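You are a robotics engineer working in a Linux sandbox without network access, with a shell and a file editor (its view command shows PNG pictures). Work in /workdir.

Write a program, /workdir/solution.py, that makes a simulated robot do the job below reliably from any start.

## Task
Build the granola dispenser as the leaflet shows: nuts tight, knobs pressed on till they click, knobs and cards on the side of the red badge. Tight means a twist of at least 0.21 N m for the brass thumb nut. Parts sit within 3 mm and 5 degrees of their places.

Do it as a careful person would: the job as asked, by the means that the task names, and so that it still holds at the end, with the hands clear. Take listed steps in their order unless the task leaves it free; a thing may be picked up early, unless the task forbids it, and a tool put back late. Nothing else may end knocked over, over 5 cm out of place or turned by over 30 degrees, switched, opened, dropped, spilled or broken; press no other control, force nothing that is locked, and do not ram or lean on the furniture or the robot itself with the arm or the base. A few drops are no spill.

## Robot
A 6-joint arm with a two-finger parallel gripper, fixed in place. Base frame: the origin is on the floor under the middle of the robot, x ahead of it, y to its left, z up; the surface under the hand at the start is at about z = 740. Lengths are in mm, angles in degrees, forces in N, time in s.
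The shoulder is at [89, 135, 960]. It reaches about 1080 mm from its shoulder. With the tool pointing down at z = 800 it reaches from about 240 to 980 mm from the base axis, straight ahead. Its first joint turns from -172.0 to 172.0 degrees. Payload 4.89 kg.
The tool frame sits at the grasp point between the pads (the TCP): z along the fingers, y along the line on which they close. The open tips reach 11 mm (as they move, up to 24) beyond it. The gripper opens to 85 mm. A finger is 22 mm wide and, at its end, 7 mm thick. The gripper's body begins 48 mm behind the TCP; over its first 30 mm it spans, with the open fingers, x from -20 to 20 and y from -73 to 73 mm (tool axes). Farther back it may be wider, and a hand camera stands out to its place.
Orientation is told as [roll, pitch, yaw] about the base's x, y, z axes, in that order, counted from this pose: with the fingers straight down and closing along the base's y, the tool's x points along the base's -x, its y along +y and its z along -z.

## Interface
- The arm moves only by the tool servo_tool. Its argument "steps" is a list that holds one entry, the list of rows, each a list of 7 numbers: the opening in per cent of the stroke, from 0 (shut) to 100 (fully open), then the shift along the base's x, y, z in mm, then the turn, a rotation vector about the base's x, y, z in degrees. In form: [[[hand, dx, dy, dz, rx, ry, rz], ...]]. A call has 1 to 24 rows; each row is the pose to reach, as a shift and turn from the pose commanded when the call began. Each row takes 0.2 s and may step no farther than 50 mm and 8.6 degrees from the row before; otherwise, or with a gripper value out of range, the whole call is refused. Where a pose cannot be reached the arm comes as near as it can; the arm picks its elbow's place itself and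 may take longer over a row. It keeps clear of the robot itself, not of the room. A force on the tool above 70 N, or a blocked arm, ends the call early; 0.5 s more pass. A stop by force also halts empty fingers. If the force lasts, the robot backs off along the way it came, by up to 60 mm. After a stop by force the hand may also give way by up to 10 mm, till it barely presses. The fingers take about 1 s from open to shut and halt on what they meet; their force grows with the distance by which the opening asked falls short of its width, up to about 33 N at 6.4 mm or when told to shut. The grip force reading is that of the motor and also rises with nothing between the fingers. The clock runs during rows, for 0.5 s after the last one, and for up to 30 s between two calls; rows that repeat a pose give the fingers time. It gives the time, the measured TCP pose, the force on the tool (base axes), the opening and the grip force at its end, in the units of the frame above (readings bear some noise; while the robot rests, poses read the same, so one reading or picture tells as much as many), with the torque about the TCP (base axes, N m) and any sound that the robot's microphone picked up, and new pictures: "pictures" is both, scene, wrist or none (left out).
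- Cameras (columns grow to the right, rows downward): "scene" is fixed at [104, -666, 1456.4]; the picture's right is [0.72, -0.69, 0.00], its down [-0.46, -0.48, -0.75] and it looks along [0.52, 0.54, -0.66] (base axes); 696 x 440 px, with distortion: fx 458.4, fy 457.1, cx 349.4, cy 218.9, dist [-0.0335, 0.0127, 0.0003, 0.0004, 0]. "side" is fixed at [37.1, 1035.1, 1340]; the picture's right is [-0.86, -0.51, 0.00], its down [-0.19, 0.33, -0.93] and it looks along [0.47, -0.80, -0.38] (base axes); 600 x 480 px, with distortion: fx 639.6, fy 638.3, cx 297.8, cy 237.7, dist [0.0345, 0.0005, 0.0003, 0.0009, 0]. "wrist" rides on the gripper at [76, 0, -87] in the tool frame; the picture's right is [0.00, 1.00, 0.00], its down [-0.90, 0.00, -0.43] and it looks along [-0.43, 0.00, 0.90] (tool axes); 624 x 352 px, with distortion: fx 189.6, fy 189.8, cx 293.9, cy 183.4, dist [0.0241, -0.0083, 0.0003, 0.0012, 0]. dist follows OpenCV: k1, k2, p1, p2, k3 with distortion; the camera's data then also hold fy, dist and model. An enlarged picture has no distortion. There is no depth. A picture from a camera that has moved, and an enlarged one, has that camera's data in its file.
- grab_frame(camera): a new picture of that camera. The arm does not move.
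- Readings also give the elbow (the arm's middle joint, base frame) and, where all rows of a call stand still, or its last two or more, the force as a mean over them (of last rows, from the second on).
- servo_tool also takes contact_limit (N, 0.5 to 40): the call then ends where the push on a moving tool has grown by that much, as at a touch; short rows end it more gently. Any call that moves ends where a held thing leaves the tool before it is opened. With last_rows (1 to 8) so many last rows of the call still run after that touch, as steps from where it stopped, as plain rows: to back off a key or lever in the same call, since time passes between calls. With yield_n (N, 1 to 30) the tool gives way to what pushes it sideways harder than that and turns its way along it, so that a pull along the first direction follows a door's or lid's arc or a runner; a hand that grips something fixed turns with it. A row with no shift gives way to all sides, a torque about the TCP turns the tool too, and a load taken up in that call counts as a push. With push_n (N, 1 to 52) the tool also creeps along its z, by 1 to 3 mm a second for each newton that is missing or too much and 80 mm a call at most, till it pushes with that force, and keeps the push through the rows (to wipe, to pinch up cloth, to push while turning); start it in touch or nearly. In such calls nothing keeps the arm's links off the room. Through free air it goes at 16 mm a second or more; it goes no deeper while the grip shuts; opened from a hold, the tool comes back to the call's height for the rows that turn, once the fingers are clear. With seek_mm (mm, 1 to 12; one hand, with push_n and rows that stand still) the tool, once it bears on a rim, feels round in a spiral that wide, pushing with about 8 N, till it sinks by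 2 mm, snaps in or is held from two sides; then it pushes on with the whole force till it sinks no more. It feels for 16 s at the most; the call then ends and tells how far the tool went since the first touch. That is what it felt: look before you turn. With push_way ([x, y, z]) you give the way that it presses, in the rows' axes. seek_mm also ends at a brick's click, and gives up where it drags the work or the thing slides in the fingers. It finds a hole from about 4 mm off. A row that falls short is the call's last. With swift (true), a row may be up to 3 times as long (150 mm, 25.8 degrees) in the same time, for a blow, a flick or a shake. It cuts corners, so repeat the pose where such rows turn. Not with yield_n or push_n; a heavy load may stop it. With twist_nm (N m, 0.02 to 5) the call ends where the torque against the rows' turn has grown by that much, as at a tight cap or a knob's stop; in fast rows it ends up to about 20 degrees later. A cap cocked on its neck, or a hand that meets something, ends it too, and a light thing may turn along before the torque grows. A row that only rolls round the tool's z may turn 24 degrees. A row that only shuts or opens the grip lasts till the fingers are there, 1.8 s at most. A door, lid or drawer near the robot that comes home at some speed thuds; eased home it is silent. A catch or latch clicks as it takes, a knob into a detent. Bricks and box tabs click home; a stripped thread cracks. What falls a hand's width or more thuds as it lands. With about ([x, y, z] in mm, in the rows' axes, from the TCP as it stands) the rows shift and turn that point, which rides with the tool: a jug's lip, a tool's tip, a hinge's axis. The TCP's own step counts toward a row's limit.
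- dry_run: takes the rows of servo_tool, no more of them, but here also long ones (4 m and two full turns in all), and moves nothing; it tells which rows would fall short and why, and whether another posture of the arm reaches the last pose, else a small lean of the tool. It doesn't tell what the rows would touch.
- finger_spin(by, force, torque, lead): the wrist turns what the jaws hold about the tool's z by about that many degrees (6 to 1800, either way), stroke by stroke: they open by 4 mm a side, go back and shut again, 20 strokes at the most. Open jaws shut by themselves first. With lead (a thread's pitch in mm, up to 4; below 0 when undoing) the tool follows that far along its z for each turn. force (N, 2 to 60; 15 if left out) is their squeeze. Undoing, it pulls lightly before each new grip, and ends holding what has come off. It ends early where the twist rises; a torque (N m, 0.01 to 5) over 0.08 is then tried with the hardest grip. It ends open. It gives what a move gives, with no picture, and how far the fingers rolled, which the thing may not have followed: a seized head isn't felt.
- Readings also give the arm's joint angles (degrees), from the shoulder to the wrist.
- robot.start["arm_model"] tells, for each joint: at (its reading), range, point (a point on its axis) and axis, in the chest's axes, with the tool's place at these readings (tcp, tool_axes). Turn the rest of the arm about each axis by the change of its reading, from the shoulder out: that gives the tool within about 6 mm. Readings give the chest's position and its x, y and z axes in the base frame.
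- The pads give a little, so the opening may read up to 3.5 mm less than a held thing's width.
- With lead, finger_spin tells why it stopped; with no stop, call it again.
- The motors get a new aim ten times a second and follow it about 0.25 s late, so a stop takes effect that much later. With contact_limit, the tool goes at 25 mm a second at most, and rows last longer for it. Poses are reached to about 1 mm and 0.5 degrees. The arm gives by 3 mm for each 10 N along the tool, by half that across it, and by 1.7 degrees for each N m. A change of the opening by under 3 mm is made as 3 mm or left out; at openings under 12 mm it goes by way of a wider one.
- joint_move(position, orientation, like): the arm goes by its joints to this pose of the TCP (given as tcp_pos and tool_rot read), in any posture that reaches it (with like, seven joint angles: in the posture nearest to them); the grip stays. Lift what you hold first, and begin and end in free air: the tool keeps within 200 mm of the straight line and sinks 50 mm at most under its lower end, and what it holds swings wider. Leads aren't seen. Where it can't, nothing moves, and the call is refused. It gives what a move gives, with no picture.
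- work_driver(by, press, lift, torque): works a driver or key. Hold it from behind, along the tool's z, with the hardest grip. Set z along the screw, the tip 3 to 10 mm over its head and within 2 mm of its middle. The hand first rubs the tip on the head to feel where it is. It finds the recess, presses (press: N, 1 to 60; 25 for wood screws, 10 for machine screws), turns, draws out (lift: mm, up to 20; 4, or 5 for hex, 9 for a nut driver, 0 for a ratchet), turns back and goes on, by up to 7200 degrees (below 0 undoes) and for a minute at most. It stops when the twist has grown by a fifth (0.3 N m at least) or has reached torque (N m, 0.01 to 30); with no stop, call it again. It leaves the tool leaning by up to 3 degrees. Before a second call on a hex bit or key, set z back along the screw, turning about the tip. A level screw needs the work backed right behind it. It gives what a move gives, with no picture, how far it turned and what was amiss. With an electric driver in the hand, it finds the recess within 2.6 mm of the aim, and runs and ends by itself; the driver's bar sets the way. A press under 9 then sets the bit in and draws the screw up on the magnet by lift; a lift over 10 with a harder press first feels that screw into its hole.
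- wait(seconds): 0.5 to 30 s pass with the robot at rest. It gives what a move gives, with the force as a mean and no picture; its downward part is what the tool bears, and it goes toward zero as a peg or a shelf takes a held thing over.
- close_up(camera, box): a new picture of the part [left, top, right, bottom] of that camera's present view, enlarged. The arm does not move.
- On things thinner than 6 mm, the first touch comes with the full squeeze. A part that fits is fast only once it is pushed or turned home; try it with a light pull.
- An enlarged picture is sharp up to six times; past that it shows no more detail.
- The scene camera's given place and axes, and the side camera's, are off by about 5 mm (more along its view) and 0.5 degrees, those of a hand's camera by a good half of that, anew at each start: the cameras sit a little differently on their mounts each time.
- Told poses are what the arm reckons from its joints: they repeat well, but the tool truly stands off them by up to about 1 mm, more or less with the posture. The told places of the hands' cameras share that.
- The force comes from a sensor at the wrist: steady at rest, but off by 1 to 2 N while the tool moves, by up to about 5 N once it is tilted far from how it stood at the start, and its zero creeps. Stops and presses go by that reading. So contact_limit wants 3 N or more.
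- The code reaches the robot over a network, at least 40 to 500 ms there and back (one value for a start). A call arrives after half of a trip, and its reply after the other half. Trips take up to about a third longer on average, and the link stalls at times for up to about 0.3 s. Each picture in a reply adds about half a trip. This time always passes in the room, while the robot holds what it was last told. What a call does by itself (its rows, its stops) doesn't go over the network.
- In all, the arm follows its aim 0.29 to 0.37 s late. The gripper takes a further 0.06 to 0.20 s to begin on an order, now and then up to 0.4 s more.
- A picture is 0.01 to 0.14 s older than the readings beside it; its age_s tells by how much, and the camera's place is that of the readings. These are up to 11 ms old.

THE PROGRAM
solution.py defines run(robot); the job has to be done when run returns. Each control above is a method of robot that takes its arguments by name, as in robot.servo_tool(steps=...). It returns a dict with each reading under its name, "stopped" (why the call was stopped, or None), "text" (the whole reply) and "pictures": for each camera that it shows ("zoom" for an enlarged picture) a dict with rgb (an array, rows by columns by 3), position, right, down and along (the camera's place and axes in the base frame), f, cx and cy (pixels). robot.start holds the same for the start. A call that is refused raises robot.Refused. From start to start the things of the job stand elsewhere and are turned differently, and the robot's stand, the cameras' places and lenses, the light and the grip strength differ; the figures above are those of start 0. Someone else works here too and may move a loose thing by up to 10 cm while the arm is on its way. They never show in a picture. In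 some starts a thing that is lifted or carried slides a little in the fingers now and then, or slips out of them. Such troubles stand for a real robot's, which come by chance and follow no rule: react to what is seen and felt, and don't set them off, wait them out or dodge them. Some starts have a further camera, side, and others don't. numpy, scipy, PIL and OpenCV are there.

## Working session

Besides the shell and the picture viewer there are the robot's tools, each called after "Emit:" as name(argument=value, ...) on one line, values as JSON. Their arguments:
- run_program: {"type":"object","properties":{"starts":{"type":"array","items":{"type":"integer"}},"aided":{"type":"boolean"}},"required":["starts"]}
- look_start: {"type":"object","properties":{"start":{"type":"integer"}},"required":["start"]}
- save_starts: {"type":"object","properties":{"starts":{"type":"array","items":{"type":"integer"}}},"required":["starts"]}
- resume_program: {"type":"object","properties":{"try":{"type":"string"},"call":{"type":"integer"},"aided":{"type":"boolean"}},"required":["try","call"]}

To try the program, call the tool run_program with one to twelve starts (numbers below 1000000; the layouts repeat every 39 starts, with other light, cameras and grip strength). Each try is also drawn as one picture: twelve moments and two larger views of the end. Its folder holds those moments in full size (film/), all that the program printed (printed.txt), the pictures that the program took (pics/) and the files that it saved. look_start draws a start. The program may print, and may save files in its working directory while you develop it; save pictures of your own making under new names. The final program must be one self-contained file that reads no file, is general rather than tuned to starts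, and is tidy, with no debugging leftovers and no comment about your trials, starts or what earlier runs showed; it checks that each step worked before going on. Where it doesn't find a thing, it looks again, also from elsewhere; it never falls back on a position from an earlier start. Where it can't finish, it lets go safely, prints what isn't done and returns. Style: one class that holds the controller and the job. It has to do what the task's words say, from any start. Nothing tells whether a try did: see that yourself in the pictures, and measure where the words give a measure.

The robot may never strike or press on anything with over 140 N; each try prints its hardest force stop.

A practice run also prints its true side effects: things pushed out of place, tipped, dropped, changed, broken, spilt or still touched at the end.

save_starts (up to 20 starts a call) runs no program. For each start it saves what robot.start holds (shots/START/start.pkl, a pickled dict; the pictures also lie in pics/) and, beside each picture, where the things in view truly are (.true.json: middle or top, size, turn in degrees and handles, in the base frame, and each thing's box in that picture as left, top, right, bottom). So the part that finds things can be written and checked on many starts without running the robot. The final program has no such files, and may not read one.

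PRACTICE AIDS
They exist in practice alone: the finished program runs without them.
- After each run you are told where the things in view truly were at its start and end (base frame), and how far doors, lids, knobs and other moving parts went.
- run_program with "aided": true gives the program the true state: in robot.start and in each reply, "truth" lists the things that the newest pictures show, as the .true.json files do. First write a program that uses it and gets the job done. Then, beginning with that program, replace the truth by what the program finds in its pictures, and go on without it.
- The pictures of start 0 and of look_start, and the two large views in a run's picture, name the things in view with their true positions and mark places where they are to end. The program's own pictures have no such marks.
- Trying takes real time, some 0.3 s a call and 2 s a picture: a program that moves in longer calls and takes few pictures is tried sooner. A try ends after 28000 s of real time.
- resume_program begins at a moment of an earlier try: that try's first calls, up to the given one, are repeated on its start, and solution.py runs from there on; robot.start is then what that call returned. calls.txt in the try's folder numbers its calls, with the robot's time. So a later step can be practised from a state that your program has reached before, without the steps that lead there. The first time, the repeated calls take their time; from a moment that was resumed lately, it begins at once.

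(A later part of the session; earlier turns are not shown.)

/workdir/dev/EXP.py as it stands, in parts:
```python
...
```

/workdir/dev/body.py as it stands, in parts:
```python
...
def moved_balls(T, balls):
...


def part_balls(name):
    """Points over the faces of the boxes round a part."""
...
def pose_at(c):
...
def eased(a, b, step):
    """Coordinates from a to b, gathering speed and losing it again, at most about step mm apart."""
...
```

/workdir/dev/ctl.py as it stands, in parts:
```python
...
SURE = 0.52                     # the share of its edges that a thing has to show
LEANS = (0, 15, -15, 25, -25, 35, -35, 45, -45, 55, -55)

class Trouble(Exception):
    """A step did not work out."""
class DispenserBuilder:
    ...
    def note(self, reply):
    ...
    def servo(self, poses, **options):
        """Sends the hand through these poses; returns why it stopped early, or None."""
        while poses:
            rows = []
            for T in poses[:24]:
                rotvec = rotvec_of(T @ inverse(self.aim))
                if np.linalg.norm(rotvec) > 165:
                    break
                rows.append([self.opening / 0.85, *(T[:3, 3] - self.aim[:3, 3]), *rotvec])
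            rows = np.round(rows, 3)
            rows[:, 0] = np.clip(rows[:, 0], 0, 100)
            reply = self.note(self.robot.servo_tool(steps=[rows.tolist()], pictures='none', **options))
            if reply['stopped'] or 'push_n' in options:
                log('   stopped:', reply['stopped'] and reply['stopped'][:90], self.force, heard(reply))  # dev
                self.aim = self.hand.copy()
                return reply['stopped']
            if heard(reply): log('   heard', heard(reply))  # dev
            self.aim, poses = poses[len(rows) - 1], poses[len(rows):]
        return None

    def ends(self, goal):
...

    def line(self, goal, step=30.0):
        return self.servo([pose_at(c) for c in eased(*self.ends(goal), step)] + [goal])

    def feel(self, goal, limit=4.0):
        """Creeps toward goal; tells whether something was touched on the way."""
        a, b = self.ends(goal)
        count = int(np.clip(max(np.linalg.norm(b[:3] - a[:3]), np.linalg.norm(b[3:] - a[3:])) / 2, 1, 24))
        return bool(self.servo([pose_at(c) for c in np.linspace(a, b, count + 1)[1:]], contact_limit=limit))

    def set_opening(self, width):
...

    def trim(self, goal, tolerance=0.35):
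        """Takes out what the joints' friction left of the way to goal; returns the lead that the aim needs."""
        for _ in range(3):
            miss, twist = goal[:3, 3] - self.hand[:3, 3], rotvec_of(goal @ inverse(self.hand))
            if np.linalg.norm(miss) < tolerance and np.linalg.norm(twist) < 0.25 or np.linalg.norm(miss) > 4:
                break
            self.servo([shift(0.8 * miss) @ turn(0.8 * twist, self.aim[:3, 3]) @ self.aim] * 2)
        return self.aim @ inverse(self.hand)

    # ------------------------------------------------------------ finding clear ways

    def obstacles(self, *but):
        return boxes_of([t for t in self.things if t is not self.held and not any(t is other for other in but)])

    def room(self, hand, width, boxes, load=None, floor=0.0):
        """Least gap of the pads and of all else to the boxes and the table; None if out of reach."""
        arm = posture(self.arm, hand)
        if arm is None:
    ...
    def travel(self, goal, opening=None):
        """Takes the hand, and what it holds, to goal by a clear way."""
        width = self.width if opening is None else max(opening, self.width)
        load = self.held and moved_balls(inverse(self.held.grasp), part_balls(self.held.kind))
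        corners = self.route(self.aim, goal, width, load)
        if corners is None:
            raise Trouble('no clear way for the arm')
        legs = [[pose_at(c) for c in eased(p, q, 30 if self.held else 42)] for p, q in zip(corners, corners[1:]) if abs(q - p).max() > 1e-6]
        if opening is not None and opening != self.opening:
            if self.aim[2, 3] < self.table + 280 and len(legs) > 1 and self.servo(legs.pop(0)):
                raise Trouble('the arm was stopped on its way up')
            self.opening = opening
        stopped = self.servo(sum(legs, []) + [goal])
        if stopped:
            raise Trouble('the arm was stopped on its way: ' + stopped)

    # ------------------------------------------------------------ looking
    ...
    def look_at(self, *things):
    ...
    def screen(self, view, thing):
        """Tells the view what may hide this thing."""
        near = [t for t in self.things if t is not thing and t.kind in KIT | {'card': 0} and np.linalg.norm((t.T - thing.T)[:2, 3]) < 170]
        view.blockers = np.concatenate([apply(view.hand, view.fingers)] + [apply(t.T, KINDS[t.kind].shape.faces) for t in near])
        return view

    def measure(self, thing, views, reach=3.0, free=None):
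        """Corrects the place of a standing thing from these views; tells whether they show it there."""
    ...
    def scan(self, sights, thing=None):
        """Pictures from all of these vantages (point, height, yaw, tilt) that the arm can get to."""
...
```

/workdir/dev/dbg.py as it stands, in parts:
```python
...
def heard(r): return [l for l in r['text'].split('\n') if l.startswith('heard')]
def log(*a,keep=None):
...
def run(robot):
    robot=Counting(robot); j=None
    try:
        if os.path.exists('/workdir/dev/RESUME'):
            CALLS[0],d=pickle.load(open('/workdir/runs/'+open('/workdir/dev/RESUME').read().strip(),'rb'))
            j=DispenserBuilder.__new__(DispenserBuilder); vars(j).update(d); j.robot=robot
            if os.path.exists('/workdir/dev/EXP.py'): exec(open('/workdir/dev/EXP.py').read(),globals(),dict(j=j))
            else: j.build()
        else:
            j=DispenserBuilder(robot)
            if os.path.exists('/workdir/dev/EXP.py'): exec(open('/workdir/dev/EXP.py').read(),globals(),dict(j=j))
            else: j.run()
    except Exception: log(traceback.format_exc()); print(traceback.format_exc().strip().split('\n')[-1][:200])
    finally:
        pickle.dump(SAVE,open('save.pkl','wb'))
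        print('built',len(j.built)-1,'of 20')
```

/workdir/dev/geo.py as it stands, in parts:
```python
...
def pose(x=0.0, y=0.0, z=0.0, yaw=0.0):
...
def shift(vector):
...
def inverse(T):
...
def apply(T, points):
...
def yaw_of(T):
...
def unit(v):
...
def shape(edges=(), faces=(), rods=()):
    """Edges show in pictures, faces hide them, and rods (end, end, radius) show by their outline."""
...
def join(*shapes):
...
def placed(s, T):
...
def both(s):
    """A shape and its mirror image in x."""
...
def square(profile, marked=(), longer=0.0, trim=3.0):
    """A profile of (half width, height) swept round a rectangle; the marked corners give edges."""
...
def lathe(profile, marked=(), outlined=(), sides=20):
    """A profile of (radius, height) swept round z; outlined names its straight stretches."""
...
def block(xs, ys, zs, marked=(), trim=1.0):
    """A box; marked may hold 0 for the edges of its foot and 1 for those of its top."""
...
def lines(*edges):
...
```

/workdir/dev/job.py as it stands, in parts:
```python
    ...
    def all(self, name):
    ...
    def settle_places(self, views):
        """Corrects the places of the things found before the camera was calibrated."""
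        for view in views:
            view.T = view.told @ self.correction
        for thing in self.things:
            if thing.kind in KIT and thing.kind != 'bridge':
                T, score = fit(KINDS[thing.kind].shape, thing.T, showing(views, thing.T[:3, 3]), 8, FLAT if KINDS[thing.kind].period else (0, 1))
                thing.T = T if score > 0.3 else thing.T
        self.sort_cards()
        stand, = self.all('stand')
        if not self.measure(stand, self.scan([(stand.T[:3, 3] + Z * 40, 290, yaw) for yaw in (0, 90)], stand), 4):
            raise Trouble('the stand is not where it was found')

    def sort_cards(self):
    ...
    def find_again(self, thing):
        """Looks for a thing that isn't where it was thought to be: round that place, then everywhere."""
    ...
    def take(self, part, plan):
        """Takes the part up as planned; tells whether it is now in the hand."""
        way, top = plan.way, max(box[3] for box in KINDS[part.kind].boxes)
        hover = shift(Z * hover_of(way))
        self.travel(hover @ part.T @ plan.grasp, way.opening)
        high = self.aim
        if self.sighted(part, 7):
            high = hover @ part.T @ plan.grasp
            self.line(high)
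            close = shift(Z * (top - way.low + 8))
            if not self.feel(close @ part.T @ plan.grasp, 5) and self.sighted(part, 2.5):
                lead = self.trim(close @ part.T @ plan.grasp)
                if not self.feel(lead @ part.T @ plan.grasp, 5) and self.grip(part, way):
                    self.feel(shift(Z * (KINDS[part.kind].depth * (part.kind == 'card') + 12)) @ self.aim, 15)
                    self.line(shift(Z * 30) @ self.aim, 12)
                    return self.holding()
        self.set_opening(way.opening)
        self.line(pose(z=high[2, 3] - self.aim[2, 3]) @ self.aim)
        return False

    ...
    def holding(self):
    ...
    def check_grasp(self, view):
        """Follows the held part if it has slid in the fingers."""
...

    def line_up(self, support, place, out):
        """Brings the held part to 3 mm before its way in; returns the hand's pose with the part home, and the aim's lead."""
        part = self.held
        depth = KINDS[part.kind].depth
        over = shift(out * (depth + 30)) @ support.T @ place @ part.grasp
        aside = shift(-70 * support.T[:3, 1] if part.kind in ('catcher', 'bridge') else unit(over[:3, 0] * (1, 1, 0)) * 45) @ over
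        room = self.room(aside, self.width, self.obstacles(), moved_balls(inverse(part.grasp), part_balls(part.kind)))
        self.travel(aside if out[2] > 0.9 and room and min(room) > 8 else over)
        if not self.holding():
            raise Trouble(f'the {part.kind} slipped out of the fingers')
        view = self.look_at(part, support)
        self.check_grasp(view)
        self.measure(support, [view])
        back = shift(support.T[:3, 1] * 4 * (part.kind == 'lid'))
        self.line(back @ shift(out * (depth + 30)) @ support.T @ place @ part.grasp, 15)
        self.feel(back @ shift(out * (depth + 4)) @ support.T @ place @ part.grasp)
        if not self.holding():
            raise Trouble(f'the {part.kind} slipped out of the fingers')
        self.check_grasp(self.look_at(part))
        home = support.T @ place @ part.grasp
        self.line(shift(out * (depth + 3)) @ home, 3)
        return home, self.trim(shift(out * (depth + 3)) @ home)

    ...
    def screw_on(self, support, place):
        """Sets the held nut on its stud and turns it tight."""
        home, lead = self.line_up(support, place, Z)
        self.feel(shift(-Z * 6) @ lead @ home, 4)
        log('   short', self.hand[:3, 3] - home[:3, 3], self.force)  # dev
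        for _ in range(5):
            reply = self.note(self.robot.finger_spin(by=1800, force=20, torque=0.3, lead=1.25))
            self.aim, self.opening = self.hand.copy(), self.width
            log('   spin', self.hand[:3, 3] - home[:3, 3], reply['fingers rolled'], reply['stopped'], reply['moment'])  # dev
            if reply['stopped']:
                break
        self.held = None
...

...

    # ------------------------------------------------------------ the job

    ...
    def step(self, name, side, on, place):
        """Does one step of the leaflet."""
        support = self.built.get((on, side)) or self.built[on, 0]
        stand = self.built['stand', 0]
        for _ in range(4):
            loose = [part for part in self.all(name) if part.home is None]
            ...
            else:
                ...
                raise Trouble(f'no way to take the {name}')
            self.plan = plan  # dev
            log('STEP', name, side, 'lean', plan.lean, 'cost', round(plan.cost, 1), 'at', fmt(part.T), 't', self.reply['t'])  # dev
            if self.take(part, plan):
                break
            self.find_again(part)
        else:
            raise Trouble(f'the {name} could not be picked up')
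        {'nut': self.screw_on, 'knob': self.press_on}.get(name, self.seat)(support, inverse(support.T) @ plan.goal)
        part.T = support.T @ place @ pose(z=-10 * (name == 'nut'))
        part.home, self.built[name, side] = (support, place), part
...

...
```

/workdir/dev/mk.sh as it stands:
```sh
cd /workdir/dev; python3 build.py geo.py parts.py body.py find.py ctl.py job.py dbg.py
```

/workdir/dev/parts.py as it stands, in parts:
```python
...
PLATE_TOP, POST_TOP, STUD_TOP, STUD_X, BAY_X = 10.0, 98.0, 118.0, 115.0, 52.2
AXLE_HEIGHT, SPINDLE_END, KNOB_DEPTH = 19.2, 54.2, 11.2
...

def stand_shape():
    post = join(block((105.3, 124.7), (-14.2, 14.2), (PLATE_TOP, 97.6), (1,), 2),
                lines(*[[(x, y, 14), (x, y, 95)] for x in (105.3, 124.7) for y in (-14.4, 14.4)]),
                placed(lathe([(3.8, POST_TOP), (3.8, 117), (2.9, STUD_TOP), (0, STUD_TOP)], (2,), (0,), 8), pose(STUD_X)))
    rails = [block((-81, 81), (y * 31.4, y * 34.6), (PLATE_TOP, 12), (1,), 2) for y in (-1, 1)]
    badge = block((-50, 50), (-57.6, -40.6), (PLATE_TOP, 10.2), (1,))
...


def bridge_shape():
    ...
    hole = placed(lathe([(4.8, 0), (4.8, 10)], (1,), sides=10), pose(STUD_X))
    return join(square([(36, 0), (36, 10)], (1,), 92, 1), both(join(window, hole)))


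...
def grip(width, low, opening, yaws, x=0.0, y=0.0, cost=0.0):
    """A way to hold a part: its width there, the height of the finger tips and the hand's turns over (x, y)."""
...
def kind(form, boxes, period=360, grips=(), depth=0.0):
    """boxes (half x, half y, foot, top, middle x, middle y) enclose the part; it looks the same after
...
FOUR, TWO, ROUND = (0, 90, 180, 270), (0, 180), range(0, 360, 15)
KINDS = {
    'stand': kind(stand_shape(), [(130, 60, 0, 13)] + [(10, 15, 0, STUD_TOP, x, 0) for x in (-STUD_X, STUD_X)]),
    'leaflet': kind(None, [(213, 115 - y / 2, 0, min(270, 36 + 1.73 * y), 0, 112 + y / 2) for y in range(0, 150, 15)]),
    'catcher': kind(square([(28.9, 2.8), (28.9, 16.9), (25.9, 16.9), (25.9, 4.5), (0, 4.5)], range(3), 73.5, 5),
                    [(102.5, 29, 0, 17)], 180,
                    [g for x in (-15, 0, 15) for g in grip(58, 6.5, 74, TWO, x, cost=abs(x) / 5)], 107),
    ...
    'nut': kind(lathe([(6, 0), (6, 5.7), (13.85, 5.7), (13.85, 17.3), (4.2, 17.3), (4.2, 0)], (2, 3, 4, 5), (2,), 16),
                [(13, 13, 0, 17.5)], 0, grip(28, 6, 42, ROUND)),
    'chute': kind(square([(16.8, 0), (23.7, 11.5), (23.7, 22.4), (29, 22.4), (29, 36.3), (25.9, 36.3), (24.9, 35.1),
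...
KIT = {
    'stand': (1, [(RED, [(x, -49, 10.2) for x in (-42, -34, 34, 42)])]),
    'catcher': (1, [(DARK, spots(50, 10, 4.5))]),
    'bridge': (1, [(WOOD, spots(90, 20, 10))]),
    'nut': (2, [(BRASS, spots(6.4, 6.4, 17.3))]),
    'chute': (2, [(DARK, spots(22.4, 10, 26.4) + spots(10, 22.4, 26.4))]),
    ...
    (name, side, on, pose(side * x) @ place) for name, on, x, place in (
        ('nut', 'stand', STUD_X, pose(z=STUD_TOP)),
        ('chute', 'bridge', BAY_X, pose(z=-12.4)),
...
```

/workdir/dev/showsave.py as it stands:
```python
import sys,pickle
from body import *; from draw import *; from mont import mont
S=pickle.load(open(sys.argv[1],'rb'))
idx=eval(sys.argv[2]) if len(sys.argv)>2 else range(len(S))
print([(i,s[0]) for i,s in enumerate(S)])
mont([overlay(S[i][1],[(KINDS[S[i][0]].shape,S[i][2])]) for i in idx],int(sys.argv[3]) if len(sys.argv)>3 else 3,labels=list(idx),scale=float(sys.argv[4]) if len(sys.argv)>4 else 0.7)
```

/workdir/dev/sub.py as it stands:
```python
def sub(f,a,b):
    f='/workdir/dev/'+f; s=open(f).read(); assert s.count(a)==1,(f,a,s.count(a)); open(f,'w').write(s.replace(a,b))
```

View /tmp/a.png

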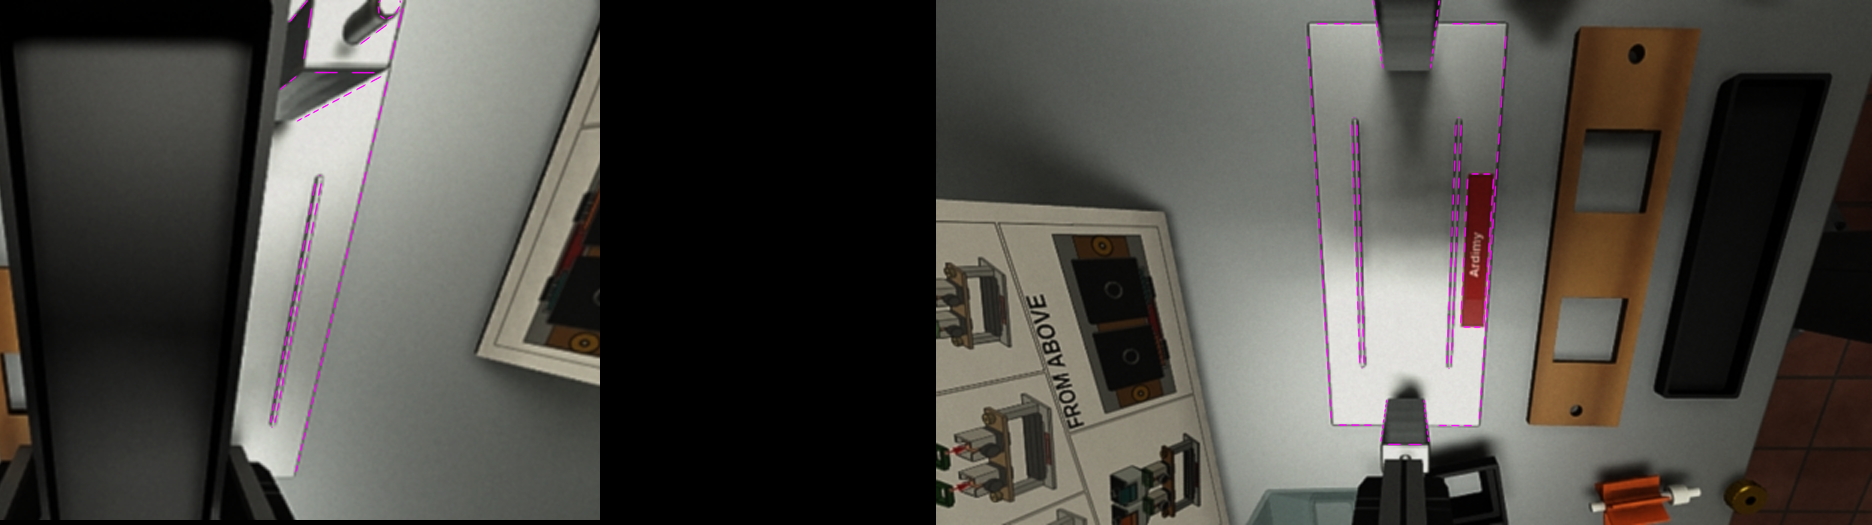

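```bash
cd /workdir/dev; rm -f EXP.py; python3 - <<'E'
from sub import sub
# ---- studs as things of their own, bridge faces
sub('parts.py',"""def stand_shape():
    post = join(block((105.3, 124.7), (-14.2, 14.2), (PLATE_TOP, 97.6), (1,), 2),
                lines(*[[(x, y, 14), (x, y, 95)] for x in (105.3, 124.7) for y in (-14.4, 14.4)]),
                placed(lathe([(3.8, POST_TOP), (3.8, 117), (2.9, STUD_TOP), (0, STUD_TOP)], (2,), (0,), 8), pose(STUD_X)))
""","""def stud_shape():
    return join(block((-9.7, 9.7), (-14.2, 14.2), (PLATE_TOP, 97.6), (1,), 2),
                lathe([(3.8, POST_TOP), (3.8, 109), (3.8, 117), (2.9, STUD_TOP), (0, STUD_TOP)], (2, 3), (1,), 10))


def stand_shape():
    post = placed(join(stud_shape(), lines(*[[(x, y, 14), (x, y, 95)] for x in (-9.7, 9.7) for y in (-14.4, 14.4)])), pose(STUD_X))
""")
sub('parts.py',"""    return join(square([(36, 0), (36, 10)], (1,), 92, 1), both(join(window, hole)))""",
"""    top = [[(a, b, 9.9), (c, b, 9.9), (c, d, 9.9), (a, d, 9.9)]
           for a, b, c, d in ((0, -24, 28, 24), (76.4, -24, 128, 24), (0, 24, 128, 36), (0, -36, 128, -24))]
    return join(square([(36, 0), (36, 10)], (1,), 92, 1), both(join(window, hole, shape(faces=top))))""")
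sub('parts.py',"""    'leaflet': kind(""","""    'stud': kind(stud_shape(), [(4, 4, POST_TOP, STUD_TOP)], 0),
    'leaflet': kind(""")
sub('parts.py',"('nut', 'stand', STUD_X, pose(z=STUD_TOP)),","('nut', 'stud', 0, pose(z=STUD_TOP - 2.4)),")
sub('parts.py',"0, grip(28, 6, 42, ROUND)),","0, grip(28, 6, 42, ROUND), 2.4),")
# ---- controller
sub('ctl.py',"""    def line(self, goal, step=30.0):
        return self.servo([pose_at(c) for c in eased(*self.ends(goal), step)] + [goal])
""","""    def glide(self, poses):
        \"\"\"A move through free air; the aim learns from where the hand comes to rest.\"\"\"
        stopped = self.servo(poses + poses[-1:])
        if stopped:
            raise Trouble('the arm was stopped: ' + stopped)
        a, b = self.ends(self.hand)
        self.aim = pose_at(a + (b - a) * (1 if abs(b - a).max() > 2.5 else 0.25))

    def line(self, goal, step=30.0):
        self.glide([pose_at(c) for c in eased(*self.ends(goal), step)])
""")
sub('ctl.py',"""        return bool(self.servo([pose_at(c) for c in np.linspace(a, b, count + 1)[1:]], contact_limit=limit))
""","""        stopped = self.servo([pose_at(c) for c in np.linspace(a, b, count + 1)[1:]], contact_limit=limit)
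        if stopped and "row's line" in stopped:
            way = b[:3] - a[:3]
            self.aim = pose_at(a + (b - a) * ((self.hand[:3, 3] - a[:3]) @ way) / max(way @ way, 1))
        return bool(stopped)
""")
s=open('ctl.py').read(); i=s.index('    def trim('); k=s.index('    # ------------------------------------------------------------ finding clear ways'); open('ctl.py','w').write(s[:i]+s[k:])
sub('ctl.py',"""            if self.aim[2, 3] < self.table + 280 and len(legs) > 1 and self.servo(legs.pop(0)):
                raise Trouble('the arm was stopped on its way up')
            self.opening = opening
        stopped = self.servo(sum(legs, []) + [goal])
        if stopped:
            raise Trouble('the arm was stopped on its way: ' + stopped)
""","""            if self.aim[2, 3] < self.table + 280 and len(legs) > 1:
                self.glide(legs.pop(0))
            self.opening = opening
        self.glide(sum(legs, []) or [goal])
""")
sub('ctl.py',"            if reply['stopped'] or 'push_n' in options:\n                log('   stopped:', reply['stopped'] and reply['stopped'][:90], self.force, heard(reply))  # dev",
 "            if reply['stopped']:\n                log('   stop', 'touch' if 'as was asked' in reply['stopped'] else reply['stopped'], self.force, *heard(reply))  # dev")
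sub('ctl.py',"LEANS = (0,","PROBES = [pose(yaw=a)[:3, 0] * r for r, count in ((0, 1), (1.2, 6)) for a in np.arange(count) * 360 / count]\nLEANS = (0,")
# ---- job
sub('job.py',"""        stand, = self.all('stand')
        if not self.measure(stand, self.scan([(stand.T[:3, 3] + Z * 40, 290, yaw) for yaw in (0, 90)], stand), 4):
            raise Trouble('the stand is not where it was found')
""","""
    def locate_stand(self, yaw):
        \"\"\"Measures the stand by its two studs, each from close above.\"\"\"
        stand = self.built['stand', 0]
        for _ in range(3):
            for side in (-1, 1):
                stud = self.built['stud', side] = Record(kind='stud', T=stand.T @ pose(side * STUD_X))
                views = self.scan([(apply(stud.T, Z * STUD_TOP), 140, yaw)], stud)
                if not (views and self.measure(stud, views, 4)):
                    break
            else:
                left, right = (self.built['stud', side].T[:3, 3] for side in (-1, 1))
                log('   studs apart', np.linalg.norm(right - left))  # dev
                if abs(np.linalg.norm(right - left) - 2 * STUD_X) < 2:
                    stand.T = pose(*(left + right) / 2, np.degrees(np.arctan2(*(right - left)[1::-1])))
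                    return
            self.find_again(stand)
        raise Trouble('the stand could not be measured')
""")
sub('job.py',"""                lead = self.trim(close @ part.T @ plan.grasp)
                if not self.feel(lead @ part.T @ plan.grasp, 5) and self.grip(part, way):""",
"""                self.line(close @ part.T @ plan.grasp)
                if not self.feel(part.T @ plan.grasp, 5) and self.grip(part, way):""")
s=open('job.py').read(); i=s.index('    def line_up('); k=s.index('    # ------------------------------------------------------------ the job')
new='''    def keep_hold(self):
        name = self.held.kind
        if not self.holding():
            raise Trouble(f'the {name} slipped out of the fingers')

    def line_up(self, support, place, out):
        """Brings the held part to 3 mm before its way in; returns the hand's pose with the part home."""
        part = self.held
        depth = KINDS[part.kind].depth
        over = shift(out * (depth + 30)) @ support.T @ place @ part.grasp
        aside = shift(unit(over[:3, 0] * (1, 1, 0)) * 45) @ over
        room = self.room(aside, self.width, self.obstacles(), moved_balls(inverse(part.grasp), part_balls(part.kind)))
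        self.travel(aside if support.kind != 'stand' and out[2] > 0.9 and room and min(room) > 8 else over)
        self.keep_hold()
        view = self.look_at(part, support)
        self.check_grasp(view)
        if support.kind != 'stand':
            self.measure(support, [view])
        back = shift(support.T[:3, 1] * 4 * (part.kind == 'lid'))
        self.line(back @ shift(out * (depth + 30)) @ support.T @ place @ part.grasp, 15)
        self.feel(back @ shift(out * (depth + 4)) @ support.T @ place @ part.grasp)
        self.keep_hold()
        self.check_grasp(self.look_at(part))
        return support.T @ place @ part.grasp

    def short_of(self, home, out=Z):
        return (self.hand[:3, 3] - home[:3, 3]) @ out

    def lower(self, home, past=2.5):
        """Feels the held part's way down, following slopes and trying round where it meets a rim; tells whether it is home."""
        clear = KINDS[self.held.kind].depth + 3
        for probe in PROBES:
            self.line(shift(probe + Z * clear) @ home, 3)
            free = self.force
            for _ in range(4):
                self.feel(shift(probe - Z * past) @ home)
                log('   short', self.hand[:3, 3] - home[:3, 3], self.force - free)  # dev
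                if self.short_of(home) < 1.3:
                    return True
                push = (self.force - free) * (1, 1, 0)
                if np.linalg.norm(push) < 1.2:
                    break
                probe = probe + 0.5 * unit(push)
                self.servo([shift(0.5 * unit(push)) @ self.aim])
            clear = min(clear, self.short_of(home) + 3)
            self.feel(shift(Z * 3) @ self.aim, 10)
        return False

    def bring_home(self, support, place, past=2.5):
        for _ in range(3):
            home = self.line_up(support, place, Z)
            if self.lower(home, past):
                return home
            self.feel(shift(Z * (KINDS[self.held.kind].depth + 10)) @ home, 10)
        raise Trouble(f'the {self.held.kind} does not go in')

    def let_go(self, out=Z):
        part, self.held = self.held, None
        part.T = self.hand @ inverse(part.grasp)
        self.set_opening(min(85, self.width + 12))
        self.feel(shift(out * 25) @ self.aim, 6)
        self.line(shift(Z * 45) @ self.aim)

    def seat(self, support, place):
        """Lowers the held part into its place and lets go."""
        self.bring_home(support, place, -0.5 if self.held.kind == 'card' else 2.5)
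        self.let_go()

    def screw_on(self, support, place):
        """Sets the held nut on its stud and turns it tight."""
        home = self.bring_home(support, place)
        for _ in range(5):
            reply = self.note(self.robot.finger_spin(by=1800, force=20, torque=0.3, lead=1.25))
            self.aim, self.opening = self.hand.copy(), self.width
            log('   spin', self.hand[:3, 3] - home[:3, 3], reply['fingers rolled'], reply['stopped'], reply['moment'])  # dev
            if reply['stopped']:
                break
        self.held = None
        tight = 'torque' in (reply['stopped'] or '') and self.short_of(home) < -6
        self.line(shift(Z * 70) @ self.aim)
        if not tight:
            raise Trouble('the nut did not come tight')

    def press_on(self, support, place):
        """Presses the held knob on its spindle till it clicks."""
        out = (support.T @ place)[:3, 2]
        home = self.line_up(support, place, out)
        self.line(shift(out * (KNOB_DEPTH + 3)) @ home, 3)
        for limit in (4, 4, 6, 8):
            self.feel(shift(-out * 7) @ home, limit)
            log('   short', self.short_of(home, out), self.force)  # dev
            if 'heard' in self.reply['text']:
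                break
        else:
            raise Trouble('the knob did not click')
        self.feel(home, 5)
        log('   back', self.hand[:3, 3] - home[:3, 3], self.force)  # dev
        self.let_go(self.hand[:3, 2])

'''
open('job.py','w').write(s[:i]+new+s[k:])
sub('job.py',"""            self.plan = plan  # dev
""","""            self.plan = plan  # dev
            if on == 'stand':
                spot = inverse(support.T) @ plan.goal
                self.locate_stand(yaw_of(plan.goal @ plan.grasp))
                plan.goal = support.T @ spot
""")
sub('job.py',"pose(z=-10 * (name == 'nut'))","pose(z=-7.6 * (name == 'nut'))")
sub('job.py',"        support = self.built.get((on, side)) or self.built[on, 0]\n        stand = self.built['stand', 0]\n","        support = self.built.get((on, side)) or self.built[on, 0]\n        stand = self.built['stand', 0]\n")
sub('ctl.py',"near = [t for t in self.things if t is not thing and t.kind in KIT | {'card': 0} and np.linalg.norm((t.T - thing.T)[:2, 3]) < 170]",
 "near = [t for t in self.things if t is not thing and t.kind in KIT | {'card': 0} and np.linalg.norm((t.T - thing.T)[:2, 3]) < 170\n                and (t.kind, thing.kind) != ('stand', 'stud')]")
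sub('dbg.py',"print('built',len(j.built)-1,'of 20')","print('built',sum(k[0] not in('stand','stud') for k in j.built),'of 20')")
E
sh mk.sh; echo 014_start0/ck_bridge0.pkl > RESUME; cat > lg.sh <<'E'
grep -v '^ *File\|^    *[a-zA-Z{~^]\|checkpoint\|^$' /workdir/runs/$1*/log.txt | sed 's/^\/workdir[^:]*://; s/  */ /g; s/\[ /[/g; s/ \]/]/g; s/r\[-*0\. -*0\. /y[/; s/measure //; s/moved //' | cut -c1-${2:-150}
E
```

```text
(no output)
```

Emit:
resume_program(try="014_start0", call=86)

```text
start 0: the program ran to its end; ended at 417 s after 49 calls; force stops 0; side effects: none; picture: runs/017_start0/film.png
truly, at the start (base frame, mm): crumb catcher middle [520.0, -50.0, 748.0], turned -90.0 degrees; wooden bridge middle [608.0, -49.0, 745.0], turned -91.0 degrees; dispenser chute middle [696.0, 134.0, 758.0], turned -77.0 degrees; wheel housing middle [660.0, 225.0, 770.0], turned -88.0 degrees; hopper seal middle [686.0, 373.0, 747.0], turned 106.0 degrees; clear hopper middle [804.0, 166.0, 792.0], turned -88.0 degrees; hopper lid middle [818.0, 301.0, 754.0], turned -91.0 degrees; paddle wheel middle [546.0, 141.0, 759.0], turned -79.0 degrees; orange granola card middle [601.0, -365.0, 771.0], turned -87.0 degrees; dispenser chute middle [666.0, -236.0, 758.0], turned -126.0 degrees; wheel housing middle [936.0, -423.0, 770.0], turned -177.0 degrees; hopper seal middle [532.0, -344.0, 747.0], turned 78.0 degrees; clear hopper middle [798.0, -277.0, 792.0], turned -58.0 degrees; hopper lid middle [745.0, -430.0, 754.0], turned -98.0 degrees; paddle wheel middle [537.0, -230.0, 759.0], turned -98.0 degrees; teal muesli card middle [645.0, -363.0, 771.0], turned -87.0 degrees
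truly, at the end (base frame, mm): crumb catcher middle [744.0, -49.0, 759.0], turned -90.0 degrees; wooden bridge middle [745.0, -49.0, 843.0], turned -90.0 degrees; dispenser chute middle [696.0, 134.0, 758.0], turned -77.0 degrees; wheel housing middle [660.0, 225.0, 770.0], turned -88.0 degrees; hopper seal middle [686.0, 373.0, 747.0], turned 106.0 degrees; clear hopper middle [804.0, 166.0, 792.0], turned -88.0 degrees; hopper lid middle [818.0, 301.0, 754.0], turned -91.0 degrees; paddle wheel middle [546.0, 141.0, 759.0], turned -79.0 degrees; orange granola card middle [601.0, -365.0, 771.0], turned -87.0 degrees; dispenser chute middle [666.0, -236.0, 758.0], turned -126.0 degrees; wheel housing middle [936.0, -423.0, 770.0], turned -177.0 degrees; hopper seal middle [532.0, -344.0, 747.0], turned 78.0 degrees; clear hopper middle [798.0, -277.0, 792.0], turned -58.0 degrees; hopper lid middle [745.0, -430.0, 754.0], turned -98.0 degrees; paddle wheel middle [537.0, -230.0, 759.0], turned -98.0 degrees; teal muesli card middle [645.0, -363.0, 771.0], turned -87.0 degrees
<run_path>.Trouble: the nut did not come tight
built 2 of 20
```

```bash
cd /workdir/dev; sh lg.sh 017 | head -150
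```

```text
 89 stud [0.28 2.28 0.] y[0.] 0.73 #0
 91 stud [1.17 0.87 0.] y[0.] 0.7 #1
 91 studs apart 230.8995227268045
 91 STEP bridge 0 lean 0 cost 2.9 at [608.3 -48.69 739.7] y[89.46] t 172.2
 93 bridge [0.07 -0.22 0.] y[-0.03] 0.82 #2
 96 bridge [-0.08 -0.62 0.] y[-0.03] 0.84 #3
 99 grip 72.0 32.6 [-0.3 -0.1 0.2]
 100 bridge [-0.06 -0.5 0.] y[0.15] 0.82 #4
 100 grasp off plan [-0.61 -0.6 0.29] r[-0.12 -0.31 -0.07]
 100 in hand [-0.02 -0. 0.1] y[-0.] 0.82 #5
 104 in hand [0.09 -0. 0.07] r[0. -0.07 0.] 0.79 #6
 107 in hand [0.03 -0.01 -0.04] r[0. -0.01 0.] 0.81 #7
 109 stop touch [0.2 -0.5 0.5]
 109 short [0.04 -0.14 0.23] [0. -0.2 0.8]
 113 bridge [-0.4 -0.58 0.] y[0.21] 0.78 #8
 113 STEP nut -1 lean 0 cost 0.3 at [613. 362.95 739.7] y[0.] t 212.0
 115 nut [-0.17 1.39 0.] y[0.] 0.74 #9
 118 nut [-0.01 -0.16 0.] y[0.] 0.84 #10
 121 grip 27.2 33.6 [0. -0.6 0.6]
 122 nut [-0.51 0.98 0.] y[0.] 0.82 #11
 122 grasp off plan [0.15 -0.97 -0.6] r[0.2 0.09 -0.03]
 122 in hand [0.22 0. -0.13] r[-0. 2.58 0.] 0.89 #12
 126 in hand [0.36 -0.05 -0.6] r[-0. -0.13 0.] 0.81 #13
 126 stud [-0.16 -0.84 0.] y[0.] 0.65 #14
 129 in hand [-0.31 0.06 0.53] r[-0. 0.11 0.] 0.85 #15
 131 stop touch [0.1 -0.3 0.5]
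 131 short [-0.26 -0.13 0.26] [0.5 -0.2 0.8]
 132 spin [0.04 0.47 -2.34] 1060.0 None [-0.02, -0.01, 0.0]
 133 spin [-0.56 0.27 -4.54] 900.0 None [0.06, 0.03, 0.0]
 134 spin [-0.66 0.27 -4.94] 200.0 the twist at the wrist rose to the torque asked for [-0.01, -0.02, 0.0]
 135 Traceback (most recent call last):
<run_path>.Trouble: the nut did not come tight
```

```bash
cd /workdir/dev; python3 - <<'E'
from sub import sub
sub('job.py',"""        home = self.bring_home(support, place)
        for _ in range(5):
""","""        home, turned = self.bring_home(support, place), 0
        for _ in range(5):
""")
sub('job.py',"""            if reply['stopped']:
                break
        self.held = None
        tight = 'torque' in (reply['stopped'] or '') and self.short_of(home) < -6
""","""            turned += reply['fingers rolled']
            if reply['stopped']:
                break
        self.held = None
        tight = 'torque' in (reply['stopped'] or '') and turned > 1500
""")
E
sh mk.sh; echo 017_start0/ck_nut-1.pkl > RESUME; grep checkpoint ../runs/017_start0/log.txt; head -3 ../runs/017_start0/calls.txt; tail -2 ../runs/017_start0/calls.txt
```

```text
  86 checkpoint bridge 0
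 113 checkpoint nut -1
1 4.2 s servo_tool
2 4.3 s close_up
3 7.4 s servo_tool
134 415.3 s finger_spin
135 417.3 s servo_tool
```

Emit:
resume_program(try="017_start0", call=113)

```text
start 0: the program ran to its end; ended at 1162 s after 336 calls; force stops 0; side effects: none; picture: runs/018_start0/film.png
truly, at the start (base frame, mm): crumb catcher middle [520.0, -50.0, 748.0], turned -90.0 degrees; wooden bridge middle [608.0, -49.0, 745.0], turned -91.0 degrees; dispenser chute middle [696.0, 134.0, 758.0], turned -77.0 degrees; wheel housing middle [660.0, 225.0, 770.0], turned -88.0 degrees; hopper seal middle [686.0, 373.0, 747.0], turned 106.0 degrees; clear hopper middle [804.0, 166.0, 792.0], turned -88.0 degrees; hopper lid middle [818.0, 301.0, 754.0], turned -91.0 degrees; paddle wheel middle [546.0, 141.0, 759.0], turned -79.0 degrees; orange granola card middle [601.0, -365.0, 771.0], turned -87.0 degrees; dispenser chute middle [666.0, -236.0, 758.0], turned -126.0 degrees; wheel housing middle [936.0, -423.0, 770.0], turned -177.0 degrees; hopper seal middle [532.0, -344.0, 747.0], turned 78.0 degrees; clear hopper middle [798.0, -277.0, 792.0], turned -58.0 degrees; hopper lid middle [745.0, -430.0, 754.0], turned -98.0 degrees; paddle wheel middle [537.0, -230.0, 759.0], turned -98.0 degrees; teal muesli card middle [645.0, -363.0, 771.0], turned -87.0 degrees
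truly, at the end (base frame, mm): crumb catcher middle [744.0, -49.0, 759.0], turned -90.0 degrees; wooden bridge middle [745.0, -49.0, 843.0], turned -90.0 degrees; dispenser chute middle [744.0, 3.0, 844.0], turned 180.0 degrees; wheel housing middle [744.0, 2.0, 885.0], turned -90.0 degrees; hopper seal middle [685.0, 376.0, 747.0], turned 108.0 degrees; clear hopper middle [804.0, 166.0, 792.0], turned -88.0 degrees; hopper lid middle [818.0, 301.0, 754.0], turned -91.0 degrees; paddle wheel middle [734.0, 3.0, 888.0], turned -90.0 degrees; orange granola card middle [601.0, -365.0, 771.0], turned -87.0 degrees; dispenser chute middle [744.0, -102.0, 844.0], turned 89.0 degrees; wheel housing middle [744.0, -102.0, 885.0], turned 88.0 degrees; hopper seal middle [532.0, -344.0, 747.0], turned 78.0 degrees; clear hopper middle [798.0, -277.0, 792.0], turned -58.0 degrees; hopper lid middle [745.0, -430.0, 754.0], turned -98.0 degrees; paddle wheel middle [733.0, -102.0, 888.0], turned -92.0 degrees; teal muesli card middle [645.0, -363.0, 771.0], turned -87.0 degrees
<run_path>.Trouble: the seal could not be picked up
built 12 of 20
```

```bash
cd /workdir/dev; sh lg.sh 018 | grep -v "in hand\|stop touch" | cut -c1-110 | head -150
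```

```text
 113 STEP nut -1 lean 0 cost 0.3 at [613. 362.95 739.7] y[0.] t 212.0
 115 nut [-0.43 1.05 0.] y[0.] 0.73 #0
 118 nut [0.37 0.2 0.] y[0.] 0.84 #1
 121 grip 27.2 32.6 [0.3 -0.3 0.6]
 122 nut [-0.71 0.93 0.] y[0.] 0.83 #2
 122 grasp off plan [-0.05 -0.97 -0.82] r[0.26 0.03 -0.17]
 126 stud [0.11 -0.92 0.] y[0.] 0.66 #5
 131 short [0.03 0.34 0.12] [-0.3 -0.5 0.8]
 132 spin [-0.27 0.34 -2.48] 1060.0 None [0.07, -0.02, 0.0]
 133 spin [-0.27 0.14 -4.78] 900.0 None [0.04, -0.04, -0.01]
 134 spin [-0.47 0.14 -4.98] 200.0 the twist at the wrist rose to the torque asked for [0.03, -0.04, -0.01]
 136 nut [-0.06 -0.04 0.] y[0.] 0.84 #7
 136 STEP nut 1 lean 0 cost 0.1 at [455.18 142.28 739.7] y[0.] t 416.8
 138 nut [1.21 1.35 0.] y[0.] 0.81 #8
 141 nut [-0.03 -0.14 0.] y[0.] 0.82 #9
 144 grip 27.6 32.7 [0.2 0.1 0.5]
 145 nut [0.03 1.14 0.] y[0.] 0.82 #10
 145 grasp off plan [0.08 -0.87 0.35] r[0.06 -0.17 -0.02]
 149 stud [-0.78 0.98 0.] y[0.] 0.72 #13
 154 short [0.24 -0.3 -0.11] [0.2 -0.2 1.]
 155 spin [-1.16 0.2 -2.51] 1050.0 None [0.02, 0.01, -0.01]
 156 spin [0.34 0. -5.51] 900.0 None [0.01, -0.03, 0.02]
 157 spin [-0.06 0. -6.41] 226.0 the twist at the wrist rose to the torque asked for [0.1, 0.0, 0.01]
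 159 nut [-0.19 -0.71 0.] y[0.] 0.86 #15
 159 STEP chute -1 lean -35 cost 26.0 at [695.41 133.91 739.7] y[13.04] t 618.2
 162 chute [0.83 1.11 0.] y[-0.12] 0.88 #16
 165 chute [0.52 0.29 0.] y[0.04] 0.75 #17
 168 grip 58.0 32.1 [-0.4 -0.3 -1.1]
 169 chute [-0.41 1.26 0.] y[0.74] 0.74 #18
 169 grasp off plan [0.65 -0.65 -0.52] r[-0.59 0.17 -0.63]
 174 bridge [-0.07 0.43 0.] y[-0.09] 0.79 #21
 179 short [0.5 0.15 1.] [0.3 0. 0.7]
 183 chute [0.55 0.12 0.] y[-0.03] 0.76 #23
 183 STEP chute 1 lean 0 cost 7.2 at [665.81 -236.21 739.7] y[54.29] t 665.7
 186 chute [1.02 0.86 0.] y[-0.12] 0.9 #24
 189 chute [-0.13 -0.1 0.] y[0.01] 0.84 #25
 192 grip 58.0 32.3 [0. -0.4 0.1]
 193 chute [0.02 0.88 0.] y[0.22] 0.78 #26
 193 grasp off plan [-0.03 -0.91 -0.39] r[0.07 0.16 -0.36]
 198 bridge [-0.6 -0.78 0.] y[0.] 0.73 #29
 203 short [0.39 -0.2 0.62] [0.1 -0.9 0.9]
 207 chute [-0.2 0.21 0.] y[-0.11] 0.86 #31
 207 STEP housing -1 lean 0 cost 0.3 at [660.3 224.33 739.7] y[92.08] t 716.1
 209 housing [1.2 -0.22 0.] y[0.69] 0.84 #32
 212 housing [0.23 -0.25 0.] y[0.01] 0.79 #33
 215 grip 58.0 32.3 [-0.1 -0.2 0.4]
 216 housing [0.99 0.15 0.] y[0.39] 0.74 #34
 216 grasp off plan [-0.04 -0.81 -0.18] r[-0.16 -0.24 -0.47]
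 220 chute [-1.29 -0.11 0.] y[0.08] 0.72 #37
 225 short [0.26 0.27 1.03] [0. -0.6 0.8]
 229 housing [-0.06 0.53 0.] y[-0.16] 0.77 #39
 229 STEP housing 1 lean -25 cost 14.8 at [936.84 -422.83 739.7] y[3.32] t 758.7
 231 housing [-0.07 0.85 0.] y[-0.02] 0.84 #40
 234 housing [0.19 0.35 0.] y[0.06] 0.86 #41
 237 grip 58.0 32.1 [-0.6 -0.4 -0.9]
 238 housing [0.41 1. 0.] y[0.24] 0.75 #42
 238 grasp off plan [-0.52 -0.8 0.07] r[-0.07 0.18 -0.18]
 243 chute [-0.31 -0.51 0.] y[-0.05] 0.72 #45
 248 short [0.21 -0.06 0.82] [-0.1 0.2 0.8]
 252 housing [-0.36 -0.08 0.] y[0.15] 0.7 #47
 252 STEP wheel -1 lean 0 cost 8.6 at [556.09 142.33 739.7] y[-78.73] t 803.9
 254 wheel [-1.28 1.17 0.] y[0.03] 0.73 #48
 257 wheel [-0.49 0.28 0.] y[0.02] 0.72 #49
 260 grip 15.9 32.9 [-0.2 -0.6 0.4]
 261 wheel [-1.48 -0.02 0.] y[0.11] 0.67 #50
 261 grasp off plan [0.33 -1.12 -0.17] r[0.16 -0.09 0.19]
 265 housing [-0.08 -0.33 0.] y[0.09] 0.73 #53
 270 short [0.54 0.33 1.29] [-0.2 -0.3 0.3]
 274 wheel [-1.77 0.79 0.] y[1.86] 0.49 #55
 274 NOT SEEN in place
 274 STEP wheel 1 lean 0 cost 9.3 at [547.97 -231.99 739.7] y[-97.41] t 852.1
 276 wheel [-1.53 0.16 0.] y[-0.32] 0.75 #56
 279 wheel [-0.05 0.02 0.] y[0.05] 0.74 #57
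 282 grip 15.9 32.4 [-0.4 -0.1 -0.1]
 283 wheel [-0.78 -0. 0.] y[-1.22] 0.61 #58
 283 grasp off plan [-0.14 -1.25 -0.31] r[-0.05 0.08 1.39]
 287 housing [-0.94 -0.46 0.] y[-0.11] 0.72 #61
 292 short [0.61 -0.28 2.29] [0.8 -0.3 0.5]
 295 short [1.81 -0.08 1.99] [0.3 -0.1 1.1]
 298 short [0.81 0.62 2.49] [0.4 -0.3 1.]
 301 short [0.11 0.72 2.09] [-0.1 0.8 0.6]
 304 short [-0.39 -0.08 2.29] [0. 0.2 1.]
 307 short [-0.29 -1.58 2.19] [0.5 -0.3 1.]
 310 short [0.91 -1.38 2.09] [0.3 0.2 1.4]
 314 housing [1.07 -0.01 0.] y[0.84] 0.75 #66
 319 short [0.5 -0.25 0.81] [0.2 0. -0.1]
 323 wheel [2.32 0.5 0.] y[-2.86] 0.53 #68
 323 STEP knob -1 lean 45 cost 5.2 at [542.92 228.99 739.7] y[0.] t 942.1
 325 knob [0.77 1.62 0.] y[0.] 0.84 #69
 328 knob [0.34 0.14 0.] y[0.] 0.9 #70
 331 grip 33.5 32.9 [1.5 -1.2 1.4]
 332 knob [-0.24 0.52 0.] y[0.] 0.91 #71
 332 grasp off plan [-0.09 -0.9 0.2] r[-0.01 0.06 -0.08]
 337 wheel [0. 0. 0.] y[0.] 0.0 #74
 342 short 6.363301127865317 [-1. 0.3 -1.8]
 343 short 5.963007304348941 [-1.4 0.6 -1.5]
 344 short -3.7366547541903836 [-1.4 0.7 0.5]
 345 back [0.14 -0.55 1.14] [0.9 0.7 2.1]
 349 knob [0.42 0.98 0.] y[0.] 0.84 #76
 349 STEP knob 1 lean 45 cost 6.0 at [537.24 -505.99 739.7] y[0.] t 991.1
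 351 knob [-0.91 2.76 0.] y[0.] 0.85 #77
 354 knob [0.23 -0.12 0.] y[0.] 0.73 #78
 357 grip 33.5 33.4 [1.8 -1.4 1.6]
 358 knob [-0.16 0.64 0.] y[0.] 0.86 #79
 358 grasp off plan [-0.41 -0.81 0.05] r[-0.22 0.2 -0.22]
 363 wheel [0. 0. 0.] y[0.] 0.0 #82
 368 short 5.072852749053359 [-1.9 0.6 -0.8]
 369 short 4.857117517330856 [-2.4 0.5 -0.3]
 370 short 4.4375669272630125 [-0.8 0.5 -1.4]
 371 short -4.167561836547999 [-0.3 1.9 1.2]
 372 back [0.97 -0.02 0.8] [2.4 1.1 2.4]
 376 knob [0.01 1.58 0.] y[0.] 0.78 #84
 376 STEP seal -1 lean 0 cost 0.3 at [685.33 372.25 739.7] y[16.75] t 1042.1
 379 seal [0.81 1.33 0.] y[-0.02] 0.92 #85
 382 seal [0.31 0.08 0.] y[-0.02] 0.9 #86
 385 grip 34.8 30.9 [0.4 -0.9 4.2]
 387 find again seal [685.99 373.93 739.7]
 395 found at [685.1 373.18 739.7] y[16.96] 1.63
 395 STEP seal -1 lean 0 cost 0.3 at [685.1 373.18 739.7] y[16.96] t 1074.1
 397 seal [0.87 0.88 0.] y[0.02] 0.92 #87
 400 seal [0.11 0.04 0.] y[-0.] 0.9 #88
 403 grip 34.8 31.2 [-0.6 -0.9 2.8]
 405 find again seal [685.78 374.34 739.7]
 413 found at [685.21 374.09 739.7] y[17.48] 1.61
 413 STEP seal -1 lean 0 cost 0.3 at [685.21 374.09 739.7] y[17.48] t 1103.4
 415 seal [0.5 1.07 0.] y[0.01] 0.92 #89
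 418 seal [0.5 0.05 0.] y[0.] 0.9 #90
 421 grip 35.2 29.1 [1. -0.6 1.6]
 423 find again seal [685.84 375.46 739.7]
 431 found at [685.36 375.52 739.7] y[17.71] 1.64
 431 STEP seal -1 lean 0 cost 0.3 at [685.36 375.52 739.7] y[17.71] t 1132.4
 433 seal [0.52 1.01 0.] y[0.08] 0.93 #91
 436 seal [0.58 0.09 0.] y[-0.02] 0.9 #92
 439 grip 35.2 29.1 [0.5 -1.3 4.]
 441 find again seal [686.07 376.9 739.7]
 449 found at [684.82 376.12 739.7] y[18.04] 1.64
 449 Traceback (most recent call last):
<run_path>.Trouble: the seal could not be picked up
```

```bash
cd /workdir/dev; python3 showsave.py ../runs/018_start0/save.pkl "[55,68,73,74,75,76,84,86]" 2 0.8 >/dev/null
```

```text
(no output)
```

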